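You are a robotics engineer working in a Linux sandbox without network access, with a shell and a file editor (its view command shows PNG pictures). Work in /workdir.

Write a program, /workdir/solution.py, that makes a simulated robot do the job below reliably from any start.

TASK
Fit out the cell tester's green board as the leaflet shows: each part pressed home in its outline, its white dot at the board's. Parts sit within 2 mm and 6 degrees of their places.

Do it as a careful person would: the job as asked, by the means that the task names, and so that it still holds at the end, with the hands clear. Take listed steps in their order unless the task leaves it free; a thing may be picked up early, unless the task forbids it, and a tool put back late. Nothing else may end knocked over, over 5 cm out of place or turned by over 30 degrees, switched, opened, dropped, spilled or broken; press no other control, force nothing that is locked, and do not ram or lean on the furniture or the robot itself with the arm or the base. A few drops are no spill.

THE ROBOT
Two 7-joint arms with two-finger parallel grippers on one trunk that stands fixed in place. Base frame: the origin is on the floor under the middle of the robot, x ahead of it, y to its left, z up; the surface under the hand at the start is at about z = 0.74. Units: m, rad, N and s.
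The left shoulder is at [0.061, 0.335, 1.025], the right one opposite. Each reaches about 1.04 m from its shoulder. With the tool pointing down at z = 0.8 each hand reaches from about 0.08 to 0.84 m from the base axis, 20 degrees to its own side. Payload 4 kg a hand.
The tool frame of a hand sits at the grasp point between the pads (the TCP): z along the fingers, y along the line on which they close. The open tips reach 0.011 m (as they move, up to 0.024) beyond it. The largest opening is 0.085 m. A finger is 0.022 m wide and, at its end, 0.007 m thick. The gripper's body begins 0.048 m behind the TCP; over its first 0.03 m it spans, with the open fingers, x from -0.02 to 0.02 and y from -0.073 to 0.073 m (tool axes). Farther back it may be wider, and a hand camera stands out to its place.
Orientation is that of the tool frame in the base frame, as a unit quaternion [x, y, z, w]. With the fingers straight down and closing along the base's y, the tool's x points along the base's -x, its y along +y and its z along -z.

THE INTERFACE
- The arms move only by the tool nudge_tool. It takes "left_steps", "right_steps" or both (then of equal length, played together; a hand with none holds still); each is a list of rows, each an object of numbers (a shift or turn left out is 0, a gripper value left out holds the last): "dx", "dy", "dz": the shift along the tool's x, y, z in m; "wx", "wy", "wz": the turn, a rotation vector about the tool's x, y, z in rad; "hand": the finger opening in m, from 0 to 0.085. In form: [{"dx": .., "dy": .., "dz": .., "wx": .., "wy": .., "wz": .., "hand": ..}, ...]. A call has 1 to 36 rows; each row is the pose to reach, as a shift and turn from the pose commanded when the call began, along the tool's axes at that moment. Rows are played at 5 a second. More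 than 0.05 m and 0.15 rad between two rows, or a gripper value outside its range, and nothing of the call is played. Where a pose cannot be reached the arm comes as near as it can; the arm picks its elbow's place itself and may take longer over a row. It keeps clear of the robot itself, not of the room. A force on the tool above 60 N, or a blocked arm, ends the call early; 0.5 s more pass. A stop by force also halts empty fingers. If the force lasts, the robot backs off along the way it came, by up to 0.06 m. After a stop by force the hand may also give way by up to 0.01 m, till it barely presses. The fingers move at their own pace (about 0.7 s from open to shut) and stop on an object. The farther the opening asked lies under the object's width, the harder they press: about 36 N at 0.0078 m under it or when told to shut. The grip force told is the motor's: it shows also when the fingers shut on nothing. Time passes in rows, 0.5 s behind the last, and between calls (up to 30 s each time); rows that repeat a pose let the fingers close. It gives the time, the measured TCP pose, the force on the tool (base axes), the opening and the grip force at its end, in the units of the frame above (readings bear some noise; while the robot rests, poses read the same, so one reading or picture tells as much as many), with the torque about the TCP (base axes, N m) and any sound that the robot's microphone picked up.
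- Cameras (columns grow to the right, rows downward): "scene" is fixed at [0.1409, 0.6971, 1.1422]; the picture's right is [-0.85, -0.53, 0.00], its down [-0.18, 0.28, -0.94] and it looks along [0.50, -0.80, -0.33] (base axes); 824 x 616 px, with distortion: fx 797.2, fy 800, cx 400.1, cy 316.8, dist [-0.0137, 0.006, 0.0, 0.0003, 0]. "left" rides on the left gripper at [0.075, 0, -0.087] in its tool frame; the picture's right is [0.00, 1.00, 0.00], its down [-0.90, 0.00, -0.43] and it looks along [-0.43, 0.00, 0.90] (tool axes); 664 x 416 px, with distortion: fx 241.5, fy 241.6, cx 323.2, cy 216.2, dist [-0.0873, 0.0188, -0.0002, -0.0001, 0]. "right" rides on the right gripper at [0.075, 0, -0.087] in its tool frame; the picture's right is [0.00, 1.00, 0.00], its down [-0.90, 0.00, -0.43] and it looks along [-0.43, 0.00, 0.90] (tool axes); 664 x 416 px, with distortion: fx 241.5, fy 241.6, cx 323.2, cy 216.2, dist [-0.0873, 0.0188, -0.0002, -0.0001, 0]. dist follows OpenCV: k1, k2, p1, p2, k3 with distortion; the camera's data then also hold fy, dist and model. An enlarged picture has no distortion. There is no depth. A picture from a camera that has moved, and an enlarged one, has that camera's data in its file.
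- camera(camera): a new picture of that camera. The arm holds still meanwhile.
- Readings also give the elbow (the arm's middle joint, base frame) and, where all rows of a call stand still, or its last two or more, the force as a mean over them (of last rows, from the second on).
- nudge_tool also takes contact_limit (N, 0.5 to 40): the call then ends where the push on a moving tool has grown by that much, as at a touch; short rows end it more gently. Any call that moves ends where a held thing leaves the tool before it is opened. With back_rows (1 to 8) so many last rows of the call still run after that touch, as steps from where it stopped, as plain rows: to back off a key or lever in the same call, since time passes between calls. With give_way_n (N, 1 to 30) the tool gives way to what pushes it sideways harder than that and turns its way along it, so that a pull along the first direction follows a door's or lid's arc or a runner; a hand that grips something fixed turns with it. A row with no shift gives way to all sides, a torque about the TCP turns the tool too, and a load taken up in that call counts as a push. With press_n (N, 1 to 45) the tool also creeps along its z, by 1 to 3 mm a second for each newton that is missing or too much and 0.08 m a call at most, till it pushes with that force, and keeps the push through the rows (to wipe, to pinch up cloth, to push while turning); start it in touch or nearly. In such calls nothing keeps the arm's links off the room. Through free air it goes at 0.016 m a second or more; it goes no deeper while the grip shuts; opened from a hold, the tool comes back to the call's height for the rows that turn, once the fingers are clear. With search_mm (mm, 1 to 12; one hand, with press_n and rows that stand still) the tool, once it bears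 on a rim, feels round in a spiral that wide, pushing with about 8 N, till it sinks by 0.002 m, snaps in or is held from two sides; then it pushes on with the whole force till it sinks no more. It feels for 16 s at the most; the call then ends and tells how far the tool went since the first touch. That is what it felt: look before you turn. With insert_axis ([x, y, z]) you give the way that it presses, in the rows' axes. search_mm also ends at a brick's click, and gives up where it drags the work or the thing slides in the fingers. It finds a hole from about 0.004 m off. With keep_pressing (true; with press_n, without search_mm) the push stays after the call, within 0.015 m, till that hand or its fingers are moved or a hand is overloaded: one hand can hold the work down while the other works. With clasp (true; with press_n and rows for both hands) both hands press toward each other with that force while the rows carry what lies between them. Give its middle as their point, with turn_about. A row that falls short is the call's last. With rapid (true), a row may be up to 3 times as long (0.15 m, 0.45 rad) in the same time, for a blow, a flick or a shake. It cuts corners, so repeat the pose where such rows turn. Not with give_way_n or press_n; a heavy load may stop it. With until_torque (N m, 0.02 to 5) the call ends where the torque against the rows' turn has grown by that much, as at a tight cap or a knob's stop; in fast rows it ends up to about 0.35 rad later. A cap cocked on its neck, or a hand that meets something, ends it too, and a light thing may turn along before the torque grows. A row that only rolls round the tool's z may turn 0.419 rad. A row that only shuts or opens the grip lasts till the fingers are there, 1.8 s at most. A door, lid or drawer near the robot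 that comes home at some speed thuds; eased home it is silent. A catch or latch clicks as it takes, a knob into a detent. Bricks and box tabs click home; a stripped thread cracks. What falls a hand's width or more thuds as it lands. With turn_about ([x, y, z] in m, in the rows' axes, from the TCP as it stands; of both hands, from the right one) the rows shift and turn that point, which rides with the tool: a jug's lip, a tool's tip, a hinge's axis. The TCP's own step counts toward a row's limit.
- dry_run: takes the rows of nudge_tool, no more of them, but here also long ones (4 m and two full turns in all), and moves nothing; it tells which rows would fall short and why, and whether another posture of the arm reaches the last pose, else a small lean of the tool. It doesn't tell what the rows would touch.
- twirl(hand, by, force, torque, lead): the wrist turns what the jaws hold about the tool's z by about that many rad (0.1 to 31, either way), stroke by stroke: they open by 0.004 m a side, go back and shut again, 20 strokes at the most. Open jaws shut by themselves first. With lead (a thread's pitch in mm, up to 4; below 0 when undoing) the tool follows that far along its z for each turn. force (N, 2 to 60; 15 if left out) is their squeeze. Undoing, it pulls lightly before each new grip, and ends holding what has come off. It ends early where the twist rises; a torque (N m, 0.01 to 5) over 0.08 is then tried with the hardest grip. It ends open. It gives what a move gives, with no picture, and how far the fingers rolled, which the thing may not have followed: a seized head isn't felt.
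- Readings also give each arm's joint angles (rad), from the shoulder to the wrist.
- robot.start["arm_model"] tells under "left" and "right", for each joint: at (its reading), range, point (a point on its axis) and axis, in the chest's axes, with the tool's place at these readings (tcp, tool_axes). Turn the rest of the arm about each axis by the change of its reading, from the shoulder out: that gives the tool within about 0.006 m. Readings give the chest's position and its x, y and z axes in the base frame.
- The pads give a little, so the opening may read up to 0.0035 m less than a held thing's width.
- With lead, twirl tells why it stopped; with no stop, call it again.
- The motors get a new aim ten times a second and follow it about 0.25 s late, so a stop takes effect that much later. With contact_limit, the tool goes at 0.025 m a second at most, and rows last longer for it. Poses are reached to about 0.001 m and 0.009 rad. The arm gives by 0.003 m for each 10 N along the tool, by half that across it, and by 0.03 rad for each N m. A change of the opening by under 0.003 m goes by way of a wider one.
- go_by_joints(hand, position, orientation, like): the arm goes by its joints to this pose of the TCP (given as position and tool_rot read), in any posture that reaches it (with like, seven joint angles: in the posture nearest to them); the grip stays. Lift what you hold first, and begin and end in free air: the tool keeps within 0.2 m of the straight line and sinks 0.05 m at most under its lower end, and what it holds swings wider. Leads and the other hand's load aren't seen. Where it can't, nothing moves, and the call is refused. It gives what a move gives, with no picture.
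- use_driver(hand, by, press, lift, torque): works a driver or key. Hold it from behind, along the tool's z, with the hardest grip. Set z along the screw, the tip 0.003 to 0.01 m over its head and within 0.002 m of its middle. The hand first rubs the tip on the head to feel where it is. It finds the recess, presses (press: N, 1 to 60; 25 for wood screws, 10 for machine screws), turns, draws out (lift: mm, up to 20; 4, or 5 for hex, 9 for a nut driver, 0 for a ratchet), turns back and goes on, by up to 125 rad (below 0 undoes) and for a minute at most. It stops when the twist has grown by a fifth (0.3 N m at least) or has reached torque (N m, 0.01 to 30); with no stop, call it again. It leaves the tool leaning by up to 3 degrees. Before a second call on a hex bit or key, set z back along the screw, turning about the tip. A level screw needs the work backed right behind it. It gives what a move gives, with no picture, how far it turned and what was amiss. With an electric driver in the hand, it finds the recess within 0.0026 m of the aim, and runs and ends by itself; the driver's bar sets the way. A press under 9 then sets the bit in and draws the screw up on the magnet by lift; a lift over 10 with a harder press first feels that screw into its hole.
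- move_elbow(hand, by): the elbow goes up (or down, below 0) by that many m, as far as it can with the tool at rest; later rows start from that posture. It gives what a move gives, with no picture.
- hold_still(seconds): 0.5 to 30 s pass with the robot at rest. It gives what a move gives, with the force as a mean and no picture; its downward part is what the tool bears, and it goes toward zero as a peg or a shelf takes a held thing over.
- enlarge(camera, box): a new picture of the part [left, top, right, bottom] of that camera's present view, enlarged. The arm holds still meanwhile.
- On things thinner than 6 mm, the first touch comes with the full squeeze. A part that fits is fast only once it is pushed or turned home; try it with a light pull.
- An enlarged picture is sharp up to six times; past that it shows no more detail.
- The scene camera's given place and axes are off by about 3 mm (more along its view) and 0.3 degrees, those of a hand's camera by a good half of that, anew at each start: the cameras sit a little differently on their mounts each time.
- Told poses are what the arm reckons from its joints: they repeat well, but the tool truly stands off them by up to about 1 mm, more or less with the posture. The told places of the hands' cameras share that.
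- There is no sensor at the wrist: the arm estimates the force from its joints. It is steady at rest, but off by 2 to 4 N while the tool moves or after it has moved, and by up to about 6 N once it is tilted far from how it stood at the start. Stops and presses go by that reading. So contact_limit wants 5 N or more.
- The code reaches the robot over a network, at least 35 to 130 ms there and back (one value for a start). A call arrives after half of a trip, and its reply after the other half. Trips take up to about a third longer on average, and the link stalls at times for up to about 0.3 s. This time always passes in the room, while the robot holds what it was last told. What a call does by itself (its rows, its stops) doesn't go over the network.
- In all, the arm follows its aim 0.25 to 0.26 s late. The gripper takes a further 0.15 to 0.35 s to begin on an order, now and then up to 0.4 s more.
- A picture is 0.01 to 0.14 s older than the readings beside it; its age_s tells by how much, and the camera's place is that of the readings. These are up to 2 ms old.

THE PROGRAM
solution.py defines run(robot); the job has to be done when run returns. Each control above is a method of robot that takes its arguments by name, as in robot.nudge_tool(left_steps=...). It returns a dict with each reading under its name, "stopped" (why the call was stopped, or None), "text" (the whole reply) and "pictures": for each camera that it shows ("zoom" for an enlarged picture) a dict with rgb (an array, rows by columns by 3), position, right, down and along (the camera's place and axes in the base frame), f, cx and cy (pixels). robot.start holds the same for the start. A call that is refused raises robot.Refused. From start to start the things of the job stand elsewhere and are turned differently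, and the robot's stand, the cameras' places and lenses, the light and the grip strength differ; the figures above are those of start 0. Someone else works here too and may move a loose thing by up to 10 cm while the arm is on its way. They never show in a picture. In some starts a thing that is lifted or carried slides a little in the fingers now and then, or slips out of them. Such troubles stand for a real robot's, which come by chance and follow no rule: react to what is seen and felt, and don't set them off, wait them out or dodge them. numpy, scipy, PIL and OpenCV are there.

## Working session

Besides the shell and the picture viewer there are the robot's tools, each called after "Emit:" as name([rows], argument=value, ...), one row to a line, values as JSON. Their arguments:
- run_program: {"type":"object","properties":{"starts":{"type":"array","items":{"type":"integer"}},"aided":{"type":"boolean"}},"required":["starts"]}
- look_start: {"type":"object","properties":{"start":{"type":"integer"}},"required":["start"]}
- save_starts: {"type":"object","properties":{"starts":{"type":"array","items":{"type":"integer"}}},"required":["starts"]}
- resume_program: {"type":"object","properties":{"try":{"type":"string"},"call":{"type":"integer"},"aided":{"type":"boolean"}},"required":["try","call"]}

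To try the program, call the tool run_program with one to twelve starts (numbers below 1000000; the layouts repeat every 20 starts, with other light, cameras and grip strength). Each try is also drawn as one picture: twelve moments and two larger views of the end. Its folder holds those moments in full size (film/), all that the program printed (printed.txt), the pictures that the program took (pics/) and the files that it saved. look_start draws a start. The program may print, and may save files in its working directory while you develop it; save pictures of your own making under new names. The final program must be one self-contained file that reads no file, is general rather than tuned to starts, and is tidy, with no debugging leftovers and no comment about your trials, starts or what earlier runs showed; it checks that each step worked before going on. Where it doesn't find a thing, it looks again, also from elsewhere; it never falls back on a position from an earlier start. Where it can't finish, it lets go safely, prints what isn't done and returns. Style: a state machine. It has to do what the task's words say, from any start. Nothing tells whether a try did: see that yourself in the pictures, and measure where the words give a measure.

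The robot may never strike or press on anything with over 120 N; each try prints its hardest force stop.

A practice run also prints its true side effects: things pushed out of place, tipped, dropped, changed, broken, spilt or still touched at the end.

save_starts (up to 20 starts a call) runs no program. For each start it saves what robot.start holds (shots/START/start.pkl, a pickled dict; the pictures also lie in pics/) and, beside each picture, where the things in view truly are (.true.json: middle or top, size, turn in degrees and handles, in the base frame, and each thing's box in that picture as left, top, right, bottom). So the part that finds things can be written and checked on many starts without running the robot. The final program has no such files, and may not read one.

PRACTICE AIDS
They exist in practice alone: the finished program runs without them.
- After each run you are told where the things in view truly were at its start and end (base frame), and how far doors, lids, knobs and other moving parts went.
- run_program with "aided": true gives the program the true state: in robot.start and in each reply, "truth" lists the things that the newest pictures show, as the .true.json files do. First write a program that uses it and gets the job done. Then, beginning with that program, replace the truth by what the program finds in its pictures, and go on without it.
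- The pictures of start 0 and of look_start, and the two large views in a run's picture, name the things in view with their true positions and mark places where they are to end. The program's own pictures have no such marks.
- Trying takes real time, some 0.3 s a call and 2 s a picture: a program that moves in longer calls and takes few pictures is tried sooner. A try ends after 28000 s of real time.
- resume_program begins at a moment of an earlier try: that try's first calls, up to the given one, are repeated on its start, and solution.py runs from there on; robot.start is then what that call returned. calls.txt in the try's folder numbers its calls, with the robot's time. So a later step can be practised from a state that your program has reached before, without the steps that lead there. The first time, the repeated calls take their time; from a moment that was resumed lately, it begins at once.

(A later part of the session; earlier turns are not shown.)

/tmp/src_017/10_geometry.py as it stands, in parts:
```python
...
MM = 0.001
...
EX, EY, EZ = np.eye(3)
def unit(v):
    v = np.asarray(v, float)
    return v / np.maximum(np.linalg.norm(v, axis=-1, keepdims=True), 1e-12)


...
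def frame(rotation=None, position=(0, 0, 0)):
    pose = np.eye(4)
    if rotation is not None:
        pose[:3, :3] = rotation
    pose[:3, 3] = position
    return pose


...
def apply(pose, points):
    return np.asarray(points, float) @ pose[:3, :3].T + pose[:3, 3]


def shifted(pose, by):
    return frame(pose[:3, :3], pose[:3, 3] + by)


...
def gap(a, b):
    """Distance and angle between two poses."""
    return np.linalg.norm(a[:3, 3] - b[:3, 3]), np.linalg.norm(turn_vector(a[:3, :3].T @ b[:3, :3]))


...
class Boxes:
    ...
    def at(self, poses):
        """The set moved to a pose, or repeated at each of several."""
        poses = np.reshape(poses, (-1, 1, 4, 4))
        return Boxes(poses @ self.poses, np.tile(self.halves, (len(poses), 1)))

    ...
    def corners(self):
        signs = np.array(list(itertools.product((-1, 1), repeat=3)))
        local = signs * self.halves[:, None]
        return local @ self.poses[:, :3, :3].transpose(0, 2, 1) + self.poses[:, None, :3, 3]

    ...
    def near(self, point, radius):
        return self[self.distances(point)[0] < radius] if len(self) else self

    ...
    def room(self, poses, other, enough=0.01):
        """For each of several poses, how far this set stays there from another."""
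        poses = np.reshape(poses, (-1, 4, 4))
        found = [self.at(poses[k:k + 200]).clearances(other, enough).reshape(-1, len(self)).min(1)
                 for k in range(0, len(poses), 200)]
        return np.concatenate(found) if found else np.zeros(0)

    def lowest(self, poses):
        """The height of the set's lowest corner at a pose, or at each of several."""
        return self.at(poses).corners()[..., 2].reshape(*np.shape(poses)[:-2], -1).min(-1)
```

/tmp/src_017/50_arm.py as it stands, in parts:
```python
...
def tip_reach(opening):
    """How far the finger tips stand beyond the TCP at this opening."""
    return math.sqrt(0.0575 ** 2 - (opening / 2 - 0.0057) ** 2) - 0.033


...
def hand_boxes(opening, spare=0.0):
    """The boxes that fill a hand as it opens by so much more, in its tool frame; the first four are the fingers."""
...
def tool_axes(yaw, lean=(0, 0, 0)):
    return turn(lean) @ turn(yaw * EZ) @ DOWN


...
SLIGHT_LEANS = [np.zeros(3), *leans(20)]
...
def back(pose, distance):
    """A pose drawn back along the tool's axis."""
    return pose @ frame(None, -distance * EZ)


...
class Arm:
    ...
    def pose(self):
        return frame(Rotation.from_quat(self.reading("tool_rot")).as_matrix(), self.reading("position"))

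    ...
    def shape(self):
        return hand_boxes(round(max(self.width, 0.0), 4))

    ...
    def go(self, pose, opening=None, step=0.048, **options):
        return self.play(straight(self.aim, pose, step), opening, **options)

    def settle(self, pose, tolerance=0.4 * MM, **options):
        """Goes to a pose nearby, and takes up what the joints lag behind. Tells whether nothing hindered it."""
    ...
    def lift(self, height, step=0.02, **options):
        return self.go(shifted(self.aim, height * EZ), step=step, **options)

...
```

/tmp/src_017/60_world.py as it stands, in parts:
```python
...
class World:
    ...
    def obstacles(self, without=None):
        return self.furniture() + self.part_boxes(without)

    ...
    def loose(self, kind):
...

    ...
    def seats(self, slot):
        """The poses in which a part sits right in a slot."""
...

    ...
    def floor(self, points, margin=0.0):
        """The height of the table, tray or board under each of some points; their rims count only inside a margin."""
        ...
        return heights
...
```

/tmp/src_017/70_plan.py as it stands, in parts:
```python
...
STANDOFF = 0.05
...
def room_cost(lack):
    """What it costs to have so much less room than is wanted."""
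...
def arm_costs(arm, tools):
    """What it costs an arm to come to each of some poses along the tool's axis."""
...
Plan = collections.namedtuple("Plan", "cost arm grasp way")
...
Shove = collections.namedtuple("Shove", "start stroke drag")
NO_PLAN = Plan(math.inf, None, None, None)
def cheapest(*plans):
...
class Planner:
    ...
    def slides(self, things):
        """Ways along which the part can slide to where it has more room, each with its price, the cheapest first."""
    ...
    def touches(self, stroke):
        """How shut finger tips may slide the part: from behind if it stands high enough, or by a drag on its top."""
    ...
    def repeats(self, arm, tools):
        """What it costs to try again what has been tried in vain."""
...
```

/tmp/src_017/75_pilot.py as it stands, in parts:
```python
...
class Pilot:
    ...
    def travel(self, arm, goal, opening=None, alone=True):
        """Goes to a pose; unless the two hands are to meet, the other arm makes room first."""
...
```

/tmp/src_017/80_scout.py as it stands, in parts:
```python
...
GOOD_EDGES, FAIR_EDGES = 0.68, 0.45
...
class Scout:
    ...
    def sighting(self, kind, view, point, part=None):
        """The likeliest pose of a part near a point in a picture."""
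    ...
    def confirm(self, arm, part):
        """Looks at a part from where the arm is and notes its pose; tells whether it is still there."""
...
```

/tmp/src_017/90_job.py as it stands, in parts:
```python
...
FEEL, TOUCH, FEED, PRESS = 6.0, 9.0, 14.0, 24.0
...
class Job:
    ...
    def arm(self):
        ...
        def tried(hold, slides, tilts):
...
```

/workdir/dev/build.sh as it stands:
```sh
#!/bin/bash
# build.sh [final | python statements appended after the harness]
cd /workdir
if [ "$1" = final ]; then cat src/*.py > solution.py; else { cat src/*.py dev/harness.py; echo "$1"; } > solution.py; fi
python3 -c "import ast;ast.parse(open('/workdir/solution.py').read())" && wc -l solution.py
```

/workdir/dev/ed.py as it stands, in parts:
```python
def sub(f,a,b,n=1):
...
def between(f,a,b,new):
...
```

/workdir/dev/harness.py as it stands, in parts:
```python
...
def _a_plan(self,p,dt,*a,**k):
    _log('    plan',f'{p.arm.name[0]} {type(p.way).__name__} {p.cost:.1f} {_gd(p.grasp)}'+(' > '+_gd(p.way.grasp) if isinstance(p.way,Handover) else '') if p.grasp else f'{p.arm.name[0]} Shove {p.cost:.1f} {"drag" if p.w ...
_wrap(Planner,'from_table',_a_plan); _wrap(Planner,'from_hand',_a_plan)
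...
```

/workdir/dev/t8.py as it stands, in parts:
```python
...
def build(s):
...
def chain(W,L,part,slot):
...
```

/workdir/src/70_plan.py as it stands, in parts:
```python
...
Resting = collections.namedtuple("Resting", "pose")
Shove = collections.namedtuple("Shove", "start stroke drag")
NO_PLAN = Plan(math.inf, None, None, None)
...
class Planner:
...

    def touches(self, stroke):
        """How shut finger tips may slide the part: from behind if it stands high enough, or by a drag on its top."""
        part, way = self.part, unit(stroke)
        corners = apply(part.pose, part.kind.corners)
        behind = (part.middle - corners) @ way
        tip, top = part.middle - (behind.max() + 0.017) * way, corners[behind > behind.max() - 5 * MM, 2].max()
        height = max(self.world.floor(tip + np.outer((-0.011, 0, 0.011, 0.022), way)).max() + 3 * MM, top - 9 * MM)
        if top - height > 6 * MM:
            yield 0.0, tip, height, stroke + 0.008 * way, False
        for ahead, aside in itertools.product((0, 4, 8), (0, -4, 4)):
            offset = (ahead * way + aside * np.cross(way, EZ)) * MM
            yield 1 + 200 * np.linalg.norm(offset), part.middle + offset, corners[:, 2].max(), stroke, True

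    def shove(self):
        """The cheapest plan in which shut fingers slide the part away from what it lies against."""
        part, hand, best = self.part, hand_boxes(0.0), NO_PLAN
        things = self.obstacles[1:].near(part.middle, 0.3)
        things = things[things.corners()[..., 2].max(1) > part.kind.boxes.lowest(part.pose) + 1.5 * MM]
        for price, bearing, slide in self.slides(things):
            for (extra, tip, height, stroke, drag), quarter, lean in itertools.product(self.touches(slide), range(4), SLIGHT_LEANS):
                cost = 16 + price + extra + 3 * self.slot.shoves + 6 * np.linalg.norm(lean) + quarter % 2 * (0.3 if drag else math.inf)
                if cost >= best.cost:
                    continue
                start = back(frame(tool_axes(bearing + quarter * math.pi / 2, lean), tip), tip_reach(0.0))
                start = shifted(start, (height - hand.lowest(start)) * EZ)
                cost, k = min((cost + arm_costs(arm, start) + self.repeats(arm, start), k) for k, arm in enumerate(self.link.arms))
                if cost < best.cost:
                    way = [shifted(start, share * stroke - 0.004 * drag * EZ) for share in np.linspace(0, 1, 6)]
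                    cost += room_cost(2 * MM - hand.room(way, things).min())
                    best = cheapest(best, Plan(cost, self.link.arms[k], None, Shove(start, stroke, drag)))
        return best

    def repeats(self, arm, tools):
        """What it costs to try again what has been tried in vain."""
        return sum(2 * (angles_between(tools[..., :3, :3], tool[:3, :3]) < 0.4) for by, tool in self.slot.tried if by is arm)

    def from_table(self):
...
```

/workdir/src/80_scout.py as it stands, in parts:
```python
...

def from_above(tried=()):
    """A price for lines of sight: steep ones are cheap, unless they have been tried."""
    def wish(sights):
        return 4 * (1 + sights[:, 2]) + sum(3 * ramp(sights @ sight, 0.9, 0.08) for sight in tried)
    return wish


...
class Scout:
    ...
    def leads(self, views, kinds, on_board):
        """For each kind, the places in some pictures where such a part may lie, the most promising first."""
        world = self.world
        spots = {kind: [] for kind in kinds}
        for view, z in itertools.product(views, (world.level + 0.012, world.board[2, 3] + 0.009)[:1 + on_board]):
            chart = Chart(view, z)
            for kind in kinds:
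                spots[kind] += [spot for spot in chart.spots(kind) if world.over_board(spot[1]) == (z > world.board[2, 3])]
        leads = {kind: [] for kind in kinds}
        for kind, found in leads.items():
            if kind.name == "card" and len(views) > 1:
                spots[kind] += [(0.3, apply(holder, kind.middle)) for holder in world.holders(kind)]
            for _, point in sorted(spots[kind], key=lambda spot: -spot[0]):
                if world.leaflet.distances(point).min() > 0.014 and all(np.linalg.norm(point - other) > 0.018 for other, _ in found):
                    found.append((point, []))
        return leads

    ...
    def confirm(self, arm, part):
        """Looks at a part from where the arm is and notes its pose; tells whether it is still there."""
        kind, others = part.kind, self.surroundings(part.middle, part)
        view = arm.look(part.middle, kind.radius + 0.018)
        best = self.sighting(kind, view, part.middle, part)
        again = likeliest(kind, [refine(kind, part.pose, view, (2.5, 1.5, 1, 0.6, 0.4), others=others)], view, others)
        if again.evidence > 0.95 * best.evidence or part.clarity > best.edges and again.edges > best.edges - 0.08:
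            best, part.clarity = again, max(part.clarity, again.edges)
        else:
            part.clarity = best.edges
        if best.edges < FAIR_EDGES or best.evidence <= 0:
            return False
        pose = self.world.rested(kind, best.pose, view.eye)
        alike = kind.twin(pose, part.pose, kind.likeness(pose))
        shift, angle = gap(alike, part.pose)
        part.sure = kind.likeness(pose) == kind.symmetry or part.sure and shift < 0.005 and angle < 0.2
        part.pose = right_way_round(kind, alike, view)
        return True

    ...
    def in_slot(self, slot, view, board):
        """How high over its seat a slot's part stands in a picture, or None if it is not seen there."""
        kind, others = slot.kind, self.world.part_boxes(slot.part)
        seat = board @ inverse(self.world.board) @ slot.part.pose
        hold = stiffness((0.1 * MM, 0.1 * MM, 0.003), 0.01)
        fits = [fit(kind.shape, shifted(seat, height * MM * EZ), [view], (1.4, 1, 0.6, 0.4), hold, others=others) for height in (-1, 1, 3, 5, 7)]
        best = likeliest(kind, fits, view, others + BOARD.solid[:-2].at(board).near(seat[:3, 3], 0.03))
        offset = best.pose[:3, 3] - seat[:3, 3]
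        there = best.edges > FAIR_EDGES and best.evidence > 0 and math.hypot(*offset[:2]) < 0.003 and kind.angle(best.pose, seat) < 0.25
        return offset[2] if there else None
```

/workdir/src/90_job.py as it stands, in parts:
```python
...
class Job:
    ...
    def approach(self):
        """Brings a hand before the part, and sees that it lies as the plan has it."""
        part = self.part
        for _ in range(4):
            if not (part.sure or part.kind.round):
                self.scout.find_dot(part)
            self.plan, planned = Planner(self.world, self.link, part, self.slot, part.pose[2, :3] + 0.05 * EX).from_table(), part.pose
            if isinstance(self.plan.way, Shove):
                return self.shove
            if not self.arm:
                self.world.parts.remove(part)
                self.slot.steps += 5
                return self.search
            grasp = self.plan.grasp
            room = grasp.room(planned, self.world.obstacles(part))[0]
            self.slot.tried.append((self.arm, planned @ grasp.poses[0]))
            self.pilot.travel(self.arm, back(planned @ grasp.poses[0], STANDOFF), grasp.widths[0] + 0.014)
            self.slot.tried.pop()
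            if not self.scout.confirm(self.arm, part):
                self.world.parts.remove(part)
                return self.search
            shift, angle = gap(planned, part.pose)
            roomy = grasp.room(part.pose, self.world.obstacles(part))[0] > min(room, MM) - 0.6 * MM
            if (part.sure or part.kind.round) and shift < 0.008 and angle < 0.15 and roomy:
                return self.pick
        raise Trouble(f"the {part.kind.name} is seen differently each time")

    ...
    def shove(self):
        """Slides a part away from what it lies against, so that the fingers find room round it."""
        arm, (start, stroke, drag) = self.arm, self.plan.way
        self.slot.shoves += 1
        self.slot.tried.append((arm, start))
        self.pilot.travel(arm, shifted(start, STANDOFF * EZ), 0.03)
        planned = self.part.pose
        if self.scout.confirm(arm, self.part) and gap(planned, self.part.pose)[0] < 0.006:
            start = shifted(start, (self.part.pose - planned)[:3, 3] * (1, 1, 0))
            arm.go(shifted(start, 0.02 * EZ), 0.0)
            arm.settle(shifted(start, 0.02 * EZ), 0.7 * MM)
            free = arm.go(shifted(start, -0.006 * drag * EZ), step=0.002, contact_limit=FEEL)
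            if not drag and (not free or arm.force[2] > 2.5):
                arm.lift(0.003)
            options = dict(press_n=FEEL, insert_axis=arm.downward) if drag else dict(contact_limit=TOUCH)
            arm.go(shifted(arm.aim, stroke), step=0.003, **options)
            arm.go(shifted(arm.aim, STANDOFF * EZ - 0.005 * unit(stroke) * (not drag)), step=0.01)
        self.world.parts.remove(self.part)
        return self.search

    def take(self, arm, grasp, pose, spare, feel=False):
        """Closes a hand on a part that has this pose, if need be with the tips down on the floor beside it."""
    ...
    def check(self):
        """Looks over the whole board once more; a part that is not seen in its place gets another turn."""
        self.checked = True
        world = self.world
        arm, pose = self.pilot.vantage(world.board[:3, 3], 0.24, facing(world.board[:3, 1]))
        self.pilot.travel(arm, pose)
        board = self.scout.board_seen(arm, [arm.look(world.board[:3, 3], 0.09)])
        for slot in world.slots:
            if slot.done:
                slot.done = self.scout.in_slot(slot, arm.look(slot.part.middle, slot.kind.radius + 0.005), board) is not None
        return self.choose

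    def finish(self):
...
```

```bash
cd /workdir && cat src/50_arm.py src/75_pilot.py
```

```text
# ---------------------------------------------------------------- the arms

DOWN = np.diag([-1.0, 1.0, -1.0])
WIDE = 0.085
PAD_HALF_WIDTH = 11 * MM


def tip_reach(opening):
    """How far the finger tips stand beyond the TCP at this opening."""
    return math.sqrt(0.0575 ** 2 - (opening / 2 - 0.0057) ** 2) - 0.033


@functools.lru_cache(maxsize=512)
def hand_boxes(opening, spare=0.0):
    """The boxes that fill a hand as it opens by so much more, in its tool frame; the first four are the fingers."""
    inner, outer, tip = opening / 2 / MM, (opening + spare) / 2 / MM, tip_reach(opening) / MM
    parts = [((-11, inner, tip - 37.5), (11, outer + 6.9, tip)),
             ((-7, inner + 6.9, tip - 45), (7, outer + 13.8, tip - 6.5)),
             ((-14, inner, tip - 62), (14, outer + 24, tip - 38)),
             ((-20, inner - 2, -60), (20, min(outer + 45, 75), tip - 47))]
    sides = [np.array(part) * (1, side, 1) for part in parts for side in (-1, 1)]
    return Boxes.between(*sides, ((-20, -75, -100), (20, 75, -48)), ((-40, -45, -140), (40, 45, -62)),
                         ((-62, -22, -125), (-30, 22, -70)), ((-48, -48, -200), (90, 48, -135)),
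                         ((-48, -48, -360), (48, 48, -200)), ((55, -24, -120), (102, 24, -78)))


def pad_shape(opening):
    """The edges of the two pads that a hand's own camera sees."""
    w, tip = opening / 2 / MM, tip_reach(opening) / MM
    shape = Shape()
    for side in (-1, 1):
        inward = -side * EY
        for x, y, a, b in ((11, w, EX, inward), (11, w + 1.55, EX, EX), (11, w + 6.6, EX, -inward), (-11, w, -EX, inward)):
            shape.add_edge(shape.along((x, side * y, tip - 36), (x, side * y, tip - 6)), EZ, a, b)
        shape.add_edge(shape.along((6, side * (w + 0.5), tip - 5), (6, side * (w + 6.2), tip - 5)), EY, EX, EZ, 5)
        shape.add_edge(shape.along((11, side * (w + 2), tip - 37.5), (11, side * (w + 6.2), tip - 37.5)), EY, EX, -EZ)
        shape.add_edge(shape.along((-6, side * w, tip), (5, side * w, tip)), EX, EZ, inward)
    return shape


def tool_axes(yaw, lean=(0, 0, 0)):
    return turn(lean) @ turn(yaw * EZ) @ DOWN


def leans(angle):
    return [turn(bearing * DEG * EZ) @ EX * angle * DEG for bearing in range(0, 360, 45)]


SLIGHT_LEANS = [np.zeros(3), *leans(20)]


def lean_and_yaw(axes):
    lean = swing(-EZ, axes[:, 2])
    upright = turn(-lean) @ axes @ DOWN
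    return lean, math.atan2(upright[1, 0], upright[0, 0])


def wrapped(angle):
    return (angle + math.pi) % (2 * math.pi) - math.pi


def straight(start, end, step=0.048, angle=0.14):
    """Poses along the straight way between two poses, without the first."""
    shift, spin = end[:3, 3] - start[:3, 3], turn_vector(end[:3, :3] @ start[:3, :3].T)
    count = max(1, math.ceil(max(np.linalg.norm(shift) / step, np.linalg.norm(spin) / angle)))
    return [frame(turn(spin * k / count) @ start[:3, :3], start[:3, 3] + shift * k / count) for k in range(1, count + 1)]


def back(pose, distance):
    """A pose drawn back along the tool's axis."""
    return pose @ frame(None, -distance * EZ)


class Trouble(Exception):
    """A step did not work out."""


class Arm:
    """One arm with its hand and camera. Poses are those of the TCP as the arm tells them.

    load is the part in the hand, if any. Its pose in the tool frame was reckoned as taken when the
    fingers closed, and has last been seen as held.
    """

    def __init__(self, link, name):
        self.link, self.name = link, name
        self.side = 1 if name == "left" else -1
        self.aim = self.pose
        self.lens = link.robot.start["pictures"][name]
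        self.camera = inverse(self.pose) @ View(self.lens).pose
        self.calibrated = self.resting = False
        self.gain = 1.0
        self.load = self.held = self.taken = None
        model = link.robot.start["arm_model"][name]
        joints = np.array(model["point"])
        chest = frame(np.transpose(link.readings["chest axes"]), link.readings["chest position"])
        self.shoulder = apply(chest, [*joints[0, :2], joints[1, 2]])
        self.upper, self.lower = (np.linalg.norm(joints[k + 2] - joints[k]) for k in (1, 3))
        self.wrist = np.linalg.norm(model["tcp"] - joints[5])

    def reading(self, key):
        return self.link.readings[f"{self.name}_{key}"]

    @property
    def pose(self):
        return frame(Rotation.from_quat(self.reading("tool_rot")).as_matrix(), self.reading("position"))

    @property
    def width(self):
        return self.reading("gripper_width")

    @property
    def force(self):
        return np.array(self.reading("wrist_force"))

    @property
    def shape(self):
        return hand_boxes(round(max(self.width, 0.0), 4))

    @property
    def body(self):
        """The boxes of the hand and of what it holds."""
        return self.shape + self.load.kind.boxes.at(self.held) if self.load else self.shape

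    @property
    def eye(self):
        return apply(self.pose, self.camera[:3, 3])

    @property
    def downward(self):
        """Straight down, in the tool's axes."""
        return list(-self.aim[2, :3])

    def posture(self, poses):
        """With the elbow up: the arm's stretch, the wrist's bend and roll, and the last joint's angle."""
        def dot(a, b):
            return (a * b).sum(-1, keepdims=True)

        x, y, z, place = np.moveaxis(np.asarray(poses)[..., :3, :], -1, 0)
        line = place - self.wrist * z - self.shoulder
        stretch = np.sqrt(dot(line, line))
        line = line / stretch
        up = unit(EZ - line[..., 2:] * line)
        cosine = np.clip((self.lower ** 2 + stretch ** 2 - self.upper ** 2) / (2 * self.lower * stretch), -1, 1)
        sine = np.sqrt(1 - cosine ** 2)
        forearm, below = cosine * line - sine * up, -sine * line - cosine * up
        angles = (np.arccos(np.clip(dot(forearm, z), -1, 1)), np.arctan2(dot(np.cross(below, z), forearm), dot(below, z)),
                  self.side * np.arctan2(-dot(forearm, y), dot(forearm, x)))
        return [value[..., 0] for value in (stretch, *angles)]

    def strain(self, poses):
        """How awkward poses are: 0 for an easy one, infinite for one out of reach."""
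        stretch, bend, roll, last = self.posture(poses)
        spare = self.upper + self.lower - stretch
        excesses = (0.04 - spare) / 0.03, (bend - 1.75) / 0.2, (0.55 - bend) / 0.25, abs(roll) - 1.4, (abs(last) - 2.5) / 0.4
        possible = (spare > 0.008) & (stretch > 0.27) & (bend > 0.2) & (bend < 1.97) & (abs(roll) < 2.3)
        return np.where(possible, (np.maximum(excesses, 0) ** 2).sum(0), np.inf)

    def within_reach(self, pose, spare=0.02):
        """A pose, pulled level toward the shoulder as far as the arm's length demands."""
        line = back(pose, self.wrist)[:3, 3] - self.shoulder
        radius = math.sqrt(max((self.upper + self.lower - spare) ** 2 - line[2] ** 2, 0.01))
        return shifted(pose, -max(math.hypot(*line[:2]) - radius, 0) * unit(line * (1, 1, 0)))

    def rows(self, poses, opening=None):
        rows, before = [], np.zeros(3)
        for step in inverse(self.aim) @ np.array(poses):
            spin = turn_vector(step[:3, :3])
            before = min((spin + 2 * math.pi * k * unit(spin) for k in (0, -1, 1)), key=lambda way: np.linalg.norm(way - before))
            row = dict(zip(("dx", "dy", "dz", "wx", "wy", "wz"), map(float, (*step[:3, 3], *before))))
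            rows.append(row if opening is None else dict(row, hand=float(np.clip(opening, 0, WIDE))))
        return rows

    def would_reach(self, poses):
        """Asks the robot whether the arm can follow these poses."""
        stride = math.ceil(len(poses) / 34)
        try:
            reply = self.link.robot.dry_run(**{f"{self.name}_steps": self.rows(poses[::-1][::stride][::-1])})
        except self.link.robot.Refused:
            return False
        return "would fall short" not in reply["text"]

    def play(self, poses, opening=None, **options):
        """Follows poses that lie one row apart. Tells whether the last one was reached unhindered."""
        while poses:
            count = len(list(itertools.takewhile(lambda pose: gap(self.aim, pose)[1] < 2.9, poses[:36])))
            batch, poses = poses[:count], poses[count:]
            reply = self.link.call("nudge_tool", **{f"{self.name}_steps": self.rows(batch, opening)}, **options)
            self.resting, self.aim = False, batch[-1]
            if reply["stopped"] or "out of reach" in reply["text"] or "press_n" in options:
                self.rest()
                self.aim = self.pose
                off, askew = gap(self.aim, batch[-1])
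                if reply["stopped"] or off > 0.006 or askew > 0.05:
                    return False
        return True

    def rest(self):
        """Waits till the arm stands still."""
        for _ in range(0 if self.resting else 8):
            before = self.pose
            self.link.call("hold_still", seconds=0.5)
            if gap(before, self.pose)[0] < 0.3 * MM:
                break
        self.resting = True

    def go(self, pose, opening=None, step=0.048, **options):
        return self.play(straight(self.aim, pose, step), opening, **options)

    def settle(self, pose, tolerance=0.4 * MM, **options):
        """Goes to a pose nearby, and takes up what the joints lag behind. Tells whether nothing hindered it."""
        for _ in range(4):
            self.rest()
            self.aim = self.pose
            off, askew = gap(self.aim, pose)
            if off < tolerance and askew < 15 * tolerance:
                break
            if not self.go(pose, step=0.01, **options):
                return False
        return True

    def lift(self, height, step=0.02, **options):
        return self.go(shifted(self.aim, height * EZ), step=step, **options)

    def grip(self, opening):
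        self.play([self.aim] * 2, opening)

    def pixel(self, points):
        """Where points appear in this hand's plain picture."""
        local = apply(inverse(self.pose @ self.camera), points)
        flat = local[..., :2] / np.maximum(local[..., 2:], 1e-3)
        r2 = np.minimum((flat ** 2).sum(-1, keepdims=True), 4)
        k1, k2 = self.lens.get("dist", (0, 0))[:2]
        return flat * (1 + k1 * r2 + k2 * r2 ** 2) * self.lens["f"] + (self.lens["cx"], self.lens["cy"])

    def look(self, point, radius):
        """An enlarged picture that shows about this much round a point."""
        self.rest()
        size = np.array(self.lens["rgb"].shape[1::-1])
        distance = np.linalg.norm(point - self.eye)
        half = np.clip(self.lens["f"] * radius / distance / size[1], 1 / 12, 1 / 2) * size
        centre = np.clip(self.pixel(point), half, size - half)
        box = [int(round(value)) for value in (*(centre - half), *(centre + half))]
        picture = self.link.call("enlarge", camera=self.name, box=box)["pictures"]["zoom"]
        other = self.link.other(self)
        cover = self.shape[:6].at(self.pose) + other.shape.at(other.pose)
        return View(picture, self.pose @ self.camera, cover.grown(0.2 * MM), self.gain)

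    def calibrate(self):
        """Finds out how the camera really sits, from where it sees the hand's own pads."""
        view = self.look(apply(self.pose, (0.011, 0, 0.003)), 0.03)
        view.cover = Boxes()
        pads, hold = pad_shape(self.width), stiffness(0.003, 0.004, self.pose[:3, :3])
        starts = [self.pose @ frame(None, np.array(step) * MM) for step in itertools.product((-2, 2), (-2.5, 0, 2.5), (-3, 0, 3))]
        fits = [fit(pads, start, [view], (2, 1.4, 1, 0.6, 0.4), hold, self.pose) for start in starts]
        seen = max(fits, key=lambda pose: edge_share(pads, pose, [view]))
        self.calibrated = edge_share(pads, seen, [view]) > 0.7
        if self.calibrated:
            self.camera = inverse(seen) @ view.pose


class Link:
    """The robot, with its newest readings."""

    def __init__(self, robot):
        self.robot = robot
        self.readings = dict(robot.start)
        self.snaps = 0
        self.arms = [Arm(self, "left"), Arm(self, "right")]

    def call(self, control, **arguments):
        reply = getattr(self.robot, control)(**arguments)
        self.readings.update(reply)
        self.snaps += "snap" in reply["text"].partition("heard")[2]
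        return reply

    def other(self, arm):
        return self.arms[arm is self.arms[0]]


def plain_view(picture):
    """A camera's plain picture, freed of its distortion."""
    f, cx, cy = picture["f"], picture["cx"], picture["cy"]
    lens, ideal = (np.array([[f, 0, cx], [0, fy, cy], [0, 0, 1.0]]) for fy in (picture.get("fy", f), f))
    return View(dict(picture, rgb=cv2.undistort(picture["rgb"], lens, np.array(picture.get("dist", [0.0] * 5)), None, ideal)))


# ---------------------------------------------------------------- moving through free air

TRAVEL_HEIGHT = 0.08


def sweep(start, end, turns):
    """Poses from one pose to another, along which place, lean and yaw change evenly."""
    (lean, yaw), (end_lean, end_yaw) = lean_and_yaw(start[:3, :3]), lean_and_yaw(end[:3, :3])
    spin, tilt, shift = wrapped(end_yaw - yaw) + 2 * math.pi * turns, end_lean - lean, end[:3, 3] - start[:3, 3]
    count = max(3, math.ceil(max(np.linalg.norm(shift) / 0.04, (abs(spin) + np.linalg.norm(tilt)) / 0.135)))
    return np.array([frame(tool_axes(yaw + spin * t, lean + tilt * t), start[:3, 3] + shift * t)
                     for t in np.linspace(0, 1, count + 1)])


def through(poses):
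    """The rows that lead through some poses, from the first."""
    return [row for start, end in zip(poses, poses[1:]) for row in straight(start, end)]


class Pilot:
    """Takes the arms from pose to pose, over the low things and round the tall ones."""

    DETOURS = np.array([(0, 0, 0), (-0.04, 0, 0.04), (-0.09, 0, 0.06), (-0.16, 0, 0.1), (0.07, 0, 0.05)])

    def __init__(self, link, world):
        self.link, self.world = link, world

    def tall_things(self, arm):
        other = self.link.other(arm)
        return self.world.leaflet + other.body.at(other.pose)

    def ways(self, arm, goal):
        """Ways to a pose at the height for travel, the best first."""
        body, tall, found = arm.body, self.tall_things(arm), []
        wanted = min(body.room([arm.aim, goal], tall, 0.03).min(), 0.03)
        for turns, detour in itertools.product((0, -1, 1), self.DETOURS):
            way = sweep(arm.aim, goal, turns)
            way[:, :3, 3] += np.sin(np.linspace(0, math.pi, len(way)))[:, None] * detour
            way[:, 2, 3] += np.maximum(self.world.level + TRAVEL_HEIGHT - body.lowest(way), 0)
            way = np.array([arm.within_reach(pose, 0.008) for pose in way])
            last = np.unwrap(arm.posture(way)[3])
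            last += 2 * math.pi * round((arm.reading("joint angles")[6] - last[0]) / (2 * math.pi))
            if abs(last[-1]) > 3.6:
                continue
            room = body.room(way, tall, 0.03).min()
            if room > min(wanted - 0.003, 0.008):
                cost = 0.02 * len(way) + 5 * np.linalg.norm(detour) + 100 * max(wanted - room, 0)
                found.append((cost + np.minimum(arm.strain(way), 10).mean() + 4 * max(abs(last[-1]) - 2.6, 0), way))
        return [way for _, way in sorted(found, key=lambda entry: entry[0])]

    def fly(self, arm, goal, opening=None):
        """Goes to a pose by the best way that the arm can follow; tells whether there was one."""
        rows = straight(arm.aim, goal)
        if len(rows) > 2 or arm.body.room(rows, self.world.obstacles() + self.tall_things(arm)).min() < 0.004:
            ways = (through([arm.aim, way[0], *way, way[-1], goal]) for way in self.ways(arm, goal)[:5])
            rows = next((rows for rows in ways if arm.would_reach(rows)), None)
            if rows is None:
                return False
        if not arm.play(rows, opening):
            raise Trouble(f"the {arm.name} arm was held up on its way")
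        return True

    def parking(self, arm, yaw):
        return frame(tool_axes(yaw), (0.34, arm.side * 0.54, self.world.level + 0.23))

    def park(self, arm):
        """Takes an arm to its own side, out of the other's way; tells whether it got there."""
        if np.linalg.norm(arm.pose[:3, 3] - self.parking(arm, 0)[:3, 3]) < 0.03:
            return True
        yaw = np.clip(arm.side * lean_and_yaw(arm.aim[:3, :3])[1] % (2 * math.pi), 1.5, 4.5)
        yaws = yaw if abs(arm.posture(arm.aim)[3]) < 2 else math.pi, 1.5, 4.5
        return any(self.fly(arm, self.parking(arm, arm.side * yaw)) for yaw in yaws)

    def unwind(self, arm):
        """Brings an arm back to an easy posture, by its joints."""
        if not self.park(arm):
            return
        pose = frame(tool_axes(math.pi), arm.pose[:3, 3])
        like = [*self.link.robot.start[f"{arm.name}_joint angles"][:6], 0.0]
        self.link.call("go_by_joints", hand=arm.name, position=list(pose[:3, 3]),
                       orientation=list(Rotation.from_matrix(pose[:3, :3]).as_quat()), like=like)
        arm.aim, arm.resting = arm.pose, False

    def travel(self, arm, goal, opening=None, alone=True):
        """Goes to a pose; unless the two hands are to meet, the other arm makes room first."""
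        other = self.link.other(arm)
        if alone and min(arm.side * (pose[1, 3] - other.pose[1, 3]) for pose in (arm.aim, goal)) < 0.4:
            self.park(other)
        if not self.fly(arm, goal, opening):
            self.unwind(arm)
            if not self.fly(arm, goal, opening):
                raise Trouble(f"the {arm.name} arm finds no way")
        arm.settle(goal, 0.002)

    def showing(self, arm):
        """A pose in which an arm turns the underside of what it holds toward the other arm."""
        world, tools, costs = self.world, [], []
        for bearing, rise, spin in itertools.product((-25, 0, 25), (-30, -15, 0, 15), range(0, 360, 30)):
            axes = axes_along(turn(bearing * DEG * EZ) @ turn(arm.side * rise * DEG * EX) @ (arm.side * EY)) @ turn(spin * DEG * EZ)
            for ahead, height in itertools.product((0.14, 0.19), (0.11, 0.15)):
                tools.append(frame(axes, (world.board[0, 3] - ahead, arm.side * 0.03, world.level + height)) @ inverse(arm.held))
                costs.append(0.07 * rise + 8 * height)
        tools = np.array(tools)
        costs = costs + arm.strain(tools) + (np.arccos(np.clip(-tools[:, 2, 2], -1, 1)) / 1.3) ** 2 + abs(tools[:, 2, 1])
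        costs[arm.body.room(tools, world.obstacles(), 0.02) < 0.015] = np.inf
        if not np.isfinite(costs).any():
            raise Trouble("there is no way to show the part")
        return tools[costs.argmin()]

    def vantage(self, point, distance, wish, beside=None):
        """An arm and a pose from which its camera sees a point; wish prices the lines of sight.

        An arm that is given as beside stays where it is.
        """
        found, obstacles = [], self.world.obstacles()
        hand = beside.shape.at(beside.pose) if beside else Boxes()
        others, tall = obstacles[obstacles.distances(point)[0] > 0.008] + hand, self.world.leaflet + hand
        tilts = SLIGHT_LEANS + leans(40) + (leans(55) if beside else [])
        for arm in [self.link.other(beside)] if beside else self.link.arms:
            axes = np.array([arm.aim[:3, :3], *(tool_axes(yaw * DEG, lean) for yaw in range(0, 360, 30) for lean in tilts)])
            for sight in (turn(-angle * DEG * EY) @ EZ for angle in (4, 22)):
                poses = np.array([frame(a, point - a @ (arm.camera[:3, 3] + distance * sight)) for a in axes])
                turning = angles_between(axes, arm.aim[:3, :3])
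                cost = wish(axes @ sight) + arm.strain(poses) + 0.25 * turning + 0.5 * (1 + axes[:, 2, 2])
                cost += np.linalg.norm(poses[:, :3, 3] - arm.aim[:3, 3], axis=1) + 8 * np.maximum(-0.05 - arm.side * poses[:, 1, 3], 0)
                cost[arm.body.room(poses, tall, 0.03) < 0.02] = np.inf
                for k in np.argsort(cost)[:40]:
                    hidden = others.hide(point[None], apply(poses[k], arm.camera[:3, 3]))[0]
                    found.append((cost[k] + 20 * hidden, arm, poses[k]))
        for cost, arm, pose in sorted(found, key=lambda entry: entry[0]):
            if np.isfinite(cost) and arm.body.room(pose, obstacles, 0.02)[0] > 0.015:
                return arm, pose
        raise Trouble("there is no place to look from")
```

```bash
cd /workdir && cat src/47_spot.py | sed -n 1,75p; cat dev/ed.py
```

```text
# ---------------------------------------------------------------- spotting things from above

WORKSPACE = (0.2, 1.15), (-0.8, 0.8)
MOSAIC_CELL = 2 * MM


def disc_mean(image, radius):
    span = np.arange(-math.ceil(radius), math.ceil(radius) + 1)
    disc = (np.hypot(*np.meshgrid(span, span)) <= radius).astype(np.float32)
    return cv2.filter2D(image, -1, disc / disc.sum())


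class Chart:
    """A picture redrawn as seen from straight above, in mm on a level."""

    HALF = 330

    def __init__(self, view, z):
        self.view, self.z = view, z
        self.corner = view.eye[:2] - self.HALF * MM
        span = np.arange(2 * self.HALF)
        self.points = self.place(np.stack(np.meshgrid(span, span), 2))
        self.pixels = view.project(self.points)[0]
        hidden = view.cover.grown(3 * MM).hide(self.points[::6, ::6].reshape(-1, 3), view.eye)
        hidden = cv2.resize(hidden.reshape(self.HALF // 3, -1).astype(np.uint8), self.points.shape[:2]) > 0
        self.seen = view.inside(self.pixels, 1) & ~hidden

    def place(self, cells):
        flat = self.corner + np.asarray(cells) * MM
        return np.concatenate([flat, np.full_like(flat[..., :1], self.z)], -1)

    def paint(self, colour):
        return sample(self.view.likeness(colour), self.pixels) * self.seen

    def picture(self):
        return cv2.GaussianBlur(sample(self.view.rgb, self.pixels) * np.float32(self.view.gain), (0, 0), 0.8)

    def darkness(self):
        """How much darker than its surroundings each colourless place is."""
        value = self.picture.max(2)
        around = cv2.morphologyEx(cv2.erode(value, np.ones((3, 3))), cv2.MORPH_CLOSE, np.ones((51, 51))) + 1
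        chroma = (value - self.picture.min(2)) / (value + 25)
        return ramp(-value / around, -0.66, 0.14) * ramp(-chroma, -0.25, 0.08) * self.seen

    def rings(self, radius):
        """For each place, how much of a circle round it is an edge."""
        du, dv = (cv2.Sobel(np.log(self.picture + 15), -1, *order, scale=0.16) for order in ((1, 0), (0, 1)))
        total = np.zeros(self.seen.shape, np.float32)
        for angle in np.arange(12) * math.pi / 12:
            c, s = math.cos(angle), math.sin(angle)
            strength = np.maximum(np.linalg.norm(c * du + s * dv, axis=2) - np.linalg.norm(c * dv - s * du, axis=2), 0)
            clarity = cv2.dilate(strength ** 2 / (strength ** 2 + 0.04 ** 2), np.ones((3, 3))) * self.seen
            for sign in (-1, 1):
                total += np.roll(clarity, (round(sign * radius * s), round(sign * radius * c)), (0, 1)) / 24
        return total

    def spots(self, kind, least=0.25):
        """Places where a part of this kind may lie, each with its promise."""
        found = self.darkness if kind.colour == "black" else self.paint(kind.colour)
        radius = kind.radius / MM
        core, near, far = (disc_mean(found, factor * radius) for factor in (0.7, 1.25, 1.7))
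        promise = core - 1.3 * (1.7 ** 2 * far - 1.25 ** 2 * near) / (1.7 ** 2 - 1.25 ** 2)
        promise = cv2.GaussianBlur(promise, (0, 0), 0.2 * radius)
        if kind.name == "knob":
            colourless = disc_mean(found * (1 - self.darkness), 8)
            promise = np.maximum(promise * colourless, cv2.GaussianBlur(self.rings(10), (0, 0), 0.7) * colourless - 0.2)
        whole = disc_mean(self.seen.astype(np.float32), radius) > 0.7
        peaks = (promise == cv2.dilate(promise, np.ones((2 * int(radius) + 1,) * 2))) & (promise > least) & whole
        return [(promise[v, u], self.place((u, v))) for v, u in zip(*np.nonzero(peaks))]


def mosaic(views, colour, z):
    """How much each place on a level of the workspace looks like a colour, and whether it was seen."""
def sub(f,a,b,n=1):
    import glob
    f=glob.glob(f'/workdir/src/{f}*')[0] if '/' not in f else f
    s=open(f).read(); assert s.count(a)>=1,(f,a); assert n!=1 or s.count(a)==1,('many',f,a); open(f,'w').write(s.replace(a,b))
def between(f,a,b,new):
    import glob
    f=glob.glob(f'/workdir/src/{f}*')[0] if '/' not in f else f
    s=open(f).read(); i=s.index(a); j=s.index(b,i) if b else len(s); open(f,'w').write(s[:i]+new+s[j:])
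```

```bash
cd /workdir/dev && cat > /tmp/e1.py <<'EOF'
from ed import *
between('70','    def touches(self, stroke):','    def repeats(',
'''    def touches(self, stroke):
        """Where shut finger tips may start behind the part to push it along a stroke, each with its price."""
        part, way = self.part, unit(stroke)
        across = np.cross(way, EZ)
        body = part.kind.shape.solid.at(part.pose).corners().reshape(-1, 3)
        behind = (part.middle - body) @ way
        top = body[behind > behind.max() - 5 * MM, 2].max()
        start = part.middle - (((part.middle - apply(part.pose, part.kind.corners)) @ way).max() + 0.012) * way
        for aside in np.array([0, -3, 3, -6, 6]) * MM:
            tip = start + aside * across
            footprint = tip + np.array([ahead * way + side * across for ahead in (-0.008, 0.008, 0.02) for side in (-0.012, 0.012)])
            height = max(self.world.floor(footprint).max() + 2 * MM, top - 9 * MM)
            if top - height > 2.5 * MM:
                yield 200 * abs(aside) + 300 * max(6 * MM - (top - height), 0), np.array([*tip[:2], height])

    def shove(self):
        """The cheapest plan in which shut fingers push the part away from what it lies against."""
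        part, hand, best = self.part, hand_boxes(0.0), NO_PLAN
        things = self.obstacles[1:].near(part.middle, 0.3)
        things = things[things.corners()[..., 2].max(1) > part.kind.boxes.lowest(part.pose) + 1.5 * MM]
        for price, bearing, slide in self.slides(things):
            stroke = slide + 0.005 * unit(slide)
            for (extra, tip), half_turns, lean in itertools.product(self.touches(slide), (0, 1), SLIGHT_LEANS):
                cost = 16 + price + extra + 3 * self.slot.shoves + 6 * np.linalg.norm(lean)
                if cost >= best.cost:
                    continue
                start = back(frame(tool_axes(bearing + half_turns * math.pi, lean), tip), tip_reach(0.0))
                start = shifted(start, (tip[2] - hand.lowest(start)) * EZ)
                way = np.array([shifted(start, share * stroke) for share in np.linspace(0, 1, 6)])
                cost, k = min((cost + arm_costs(arm, way).max() + self.repeats(arm, start), k) for k, arm in enumerate(self.link.arms))
                if cost < best.cost:
                    cost += room_cost(2 * MM - hand.room(way, things).min())
                    best = cheapest(best, Plan(cost, self.link.arms[k], None, Shove(start, stroke)))
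        return best

''')
sub('70','"start stroke drag"','"start stroke"')
between('90','        arm, (start, stroke, drag) = self.arm','        self.world.parts.remove(self.part)\n        return self.search\n\n    def take',
'''        arm, (start, stroke) = self.arm, self.plan.way
        self.slot.shoves += 1
        self.slot.tried.append((arm, start))
        self.pilot.travel(arm, shifted(start, STANDOFF * EZ), 0.03)
        planned = self.part.pose
        if self.scout.confirm(arm, self.part) and gap(planned, self.part.pose)[0] < 0.006:
            start = shifted(start, (self.part.pose - planned)[:3, 3] * (1, 1, 0))
            arm.go(shifted(start, 0.02 * EZ), 0.0)
            arm.settle(shifted(start, 0.02 * EZ), 0.7 * MM)
            free = arm.go(start, step=0.002, contact_limit=FEEL) and arm.settle(start, 0.7 * MM, contact_limit=FEEL)
            if not free:
                arm.lift(1.5 * MM)
            arm.go(shifted(arm.aim, stroke), step=0.003, contact_limit=FEEL)
            arm.go(shifted(arm.aim, STANDOFF * EZ - 0.005 * unit(stroke)), step=0.01)
''')
sub('90','''            self.slot.tried.pop()
            if not self.scout.confirm(self.arm, part):
                self.world.parts.remove(part)
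                return self.search
''','''            if not self.scout.confirm(self.arm, part):
                self.world.parts.remove(part)
                return self.search
            self.slot.tried.pop()
''')
sub('80','''        if best.edges < FAIR_EDGES or best.evidence <= 0:
            return False
''','''        if not credible(best):
            return False
''')
sub('80','''there = best.edges > FAIR_EDGES and best.evidence > 0 and math''','''there = credible(best) and math''')
sub('80','''def from_above(''','''def credible(sighting):
    """Tells whether a part is seen where it is expected. Its edges alone may do, as a lamp's glare hides colours."""
    return sighting.edges > GOOD_EDGES or sighting.edges > FAIR_EDGES and sighting.evidence > 0


def from_above(''')
sub('90','''        self.checked = True
        world = self.world
''','''        world = self.world
''')
sub('90','''board) is not None
        return self.choose''','''board) is not None
        self.checked = True
        return self.choose''')
sub('/workdir/dev/harness.py','{"drag" if p.way.drag else "push"}','push')
EOF
python3 /tmp/e1.py; ./build.sh; cat > /tmp/t.py <<'EOF'
import sys; sys.path.insert(0,'/workdir/dev')
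from t8 import *
for s in range(20):
    W,L=build(s); out=[]
    for slot in W.slots:
        c=W.loose(slot.kind)
        if not c: out.append(slot.kind.name+' none'); continue
        part=max(c,key=lambda p:p.pose[1,3])
        if slot.kind.name in('fuse','plug','relay','buzzer','knob'):
            o,k,c=chain(W,L,part,slot)
            if k or c>9: out.append(slot.kind.name[:4]+o)
        part.pose=W.seats(slot)[0]; part.seated=True; slot.part=part
    print(s,' | '.join(out),flush=True)
EOF
cd /workdir/dev && time python3 /tmp/t.py 2>&1 | tail -30
```

```text
2640 solution.py
Traceback (most recent call last):
  File "/tmp/t.py", line 2, in <module>
    from t8 import *
  File "/workdir/dev/t8.py", line 5, in <module>
    D={**pickle.load(open('v/w0.pkl','rb')),**pickle.load(open('v/w10.pkl','rb'))}
                     ~~~~^^^^^^^^^^^^^^^^^
FileNotFoundError: [Errno 2] No such file or directory: 'v/w0.pkl'Traceback (most recent call last):
  File "/tmp/e1.py", line 1, in <module>
    from ed import *
ModuleNotFoundError: No module named 'ed'

real	0m0.704s
user	0m0.807s
sys	0m0.079s
```

```bash
cd /workdir && export PYTHONPATH=/workdir/dev && python3 /tmp/e1.py && dev/build.sh && time python3 /tmp/t.py 2>&1 | tail -30
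```

```text
2647 solution.py
Traceback (most recent call last):
  File "/tmp/t.py", line 2, in <module>
    from t8 import *
  File "/workdir/dev/t8.py", line 1, in <module>
    from data import *
  File "/workdir/dev/data.py", line 1, in <module>
    from lib import *
  File "/workdir/dev/lib.py", line 3, in <module>
    for _f in sorted(glob.glob(_d+'/src/*.py')): exec(compile(open(_f).read(),_f,'exec'))
                                                 ~~~~^^^^^^^^^^^^^^^^^^^^^^^^^^^^^^^^^^^^
  File "/workdir/src/00_head.py", line 8, in <module>
    import cv2
ModuleNotFoundError: No module named 'cv2'
real	0m0.054s
user	0m0.034s
sys	0m0.023s
```

```bash
cd /workdir && echo "PP=$PYTHONPATH"; time python3 /tmp/t.py 2>&1 | tail -30
```

```text
0 rela rH9.8x90>x30 | fuse lH10.7x75>x15
1 buzz lR13.4x90 lS9.1x30 | fuse rH10.8x75>x15
2 fuse lH11.1x75>x15
3 fuse lH11.3x75>x15
4 fuse lH10.1x90>x0
5 fuse lH10.8x75>x15
6 fuse lH11.0x75>x15
7 fuse lH10.6x75>x15
8 rela lR4.6x15 rS0.2y0 | fuse lH10.7x75>x15
9 fuse rH10.9x75>x15
10 fuse lH11.4x75>x15
11 fuse shove11.3 [ 60.07 -10.59   0.  ] h8.0 0.6s
12 fuse lH10.6x75>x15
13 fuse lH9.4x135>x15
14 plug shove10.4 [ 28.34 -23.78   0.  ] h12.5 0.4s | fuse lH11.1x75>x15
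15 fuse rS12.2x30
16 
17 fuse shove10.5 [27.25 -9.92  0.  ] h8.0 0.6s
18 fuse lH10.8x75>x15
19 fuse lH11.0x75>x15
real	3m31.010s
user	3m13.701s
sys	0m16.538s
```

```bash
cd /workdir && dev/build.sh "_ONLY=[9,13]; _LIMIT=650"
```

```text
2647 solution.py
```

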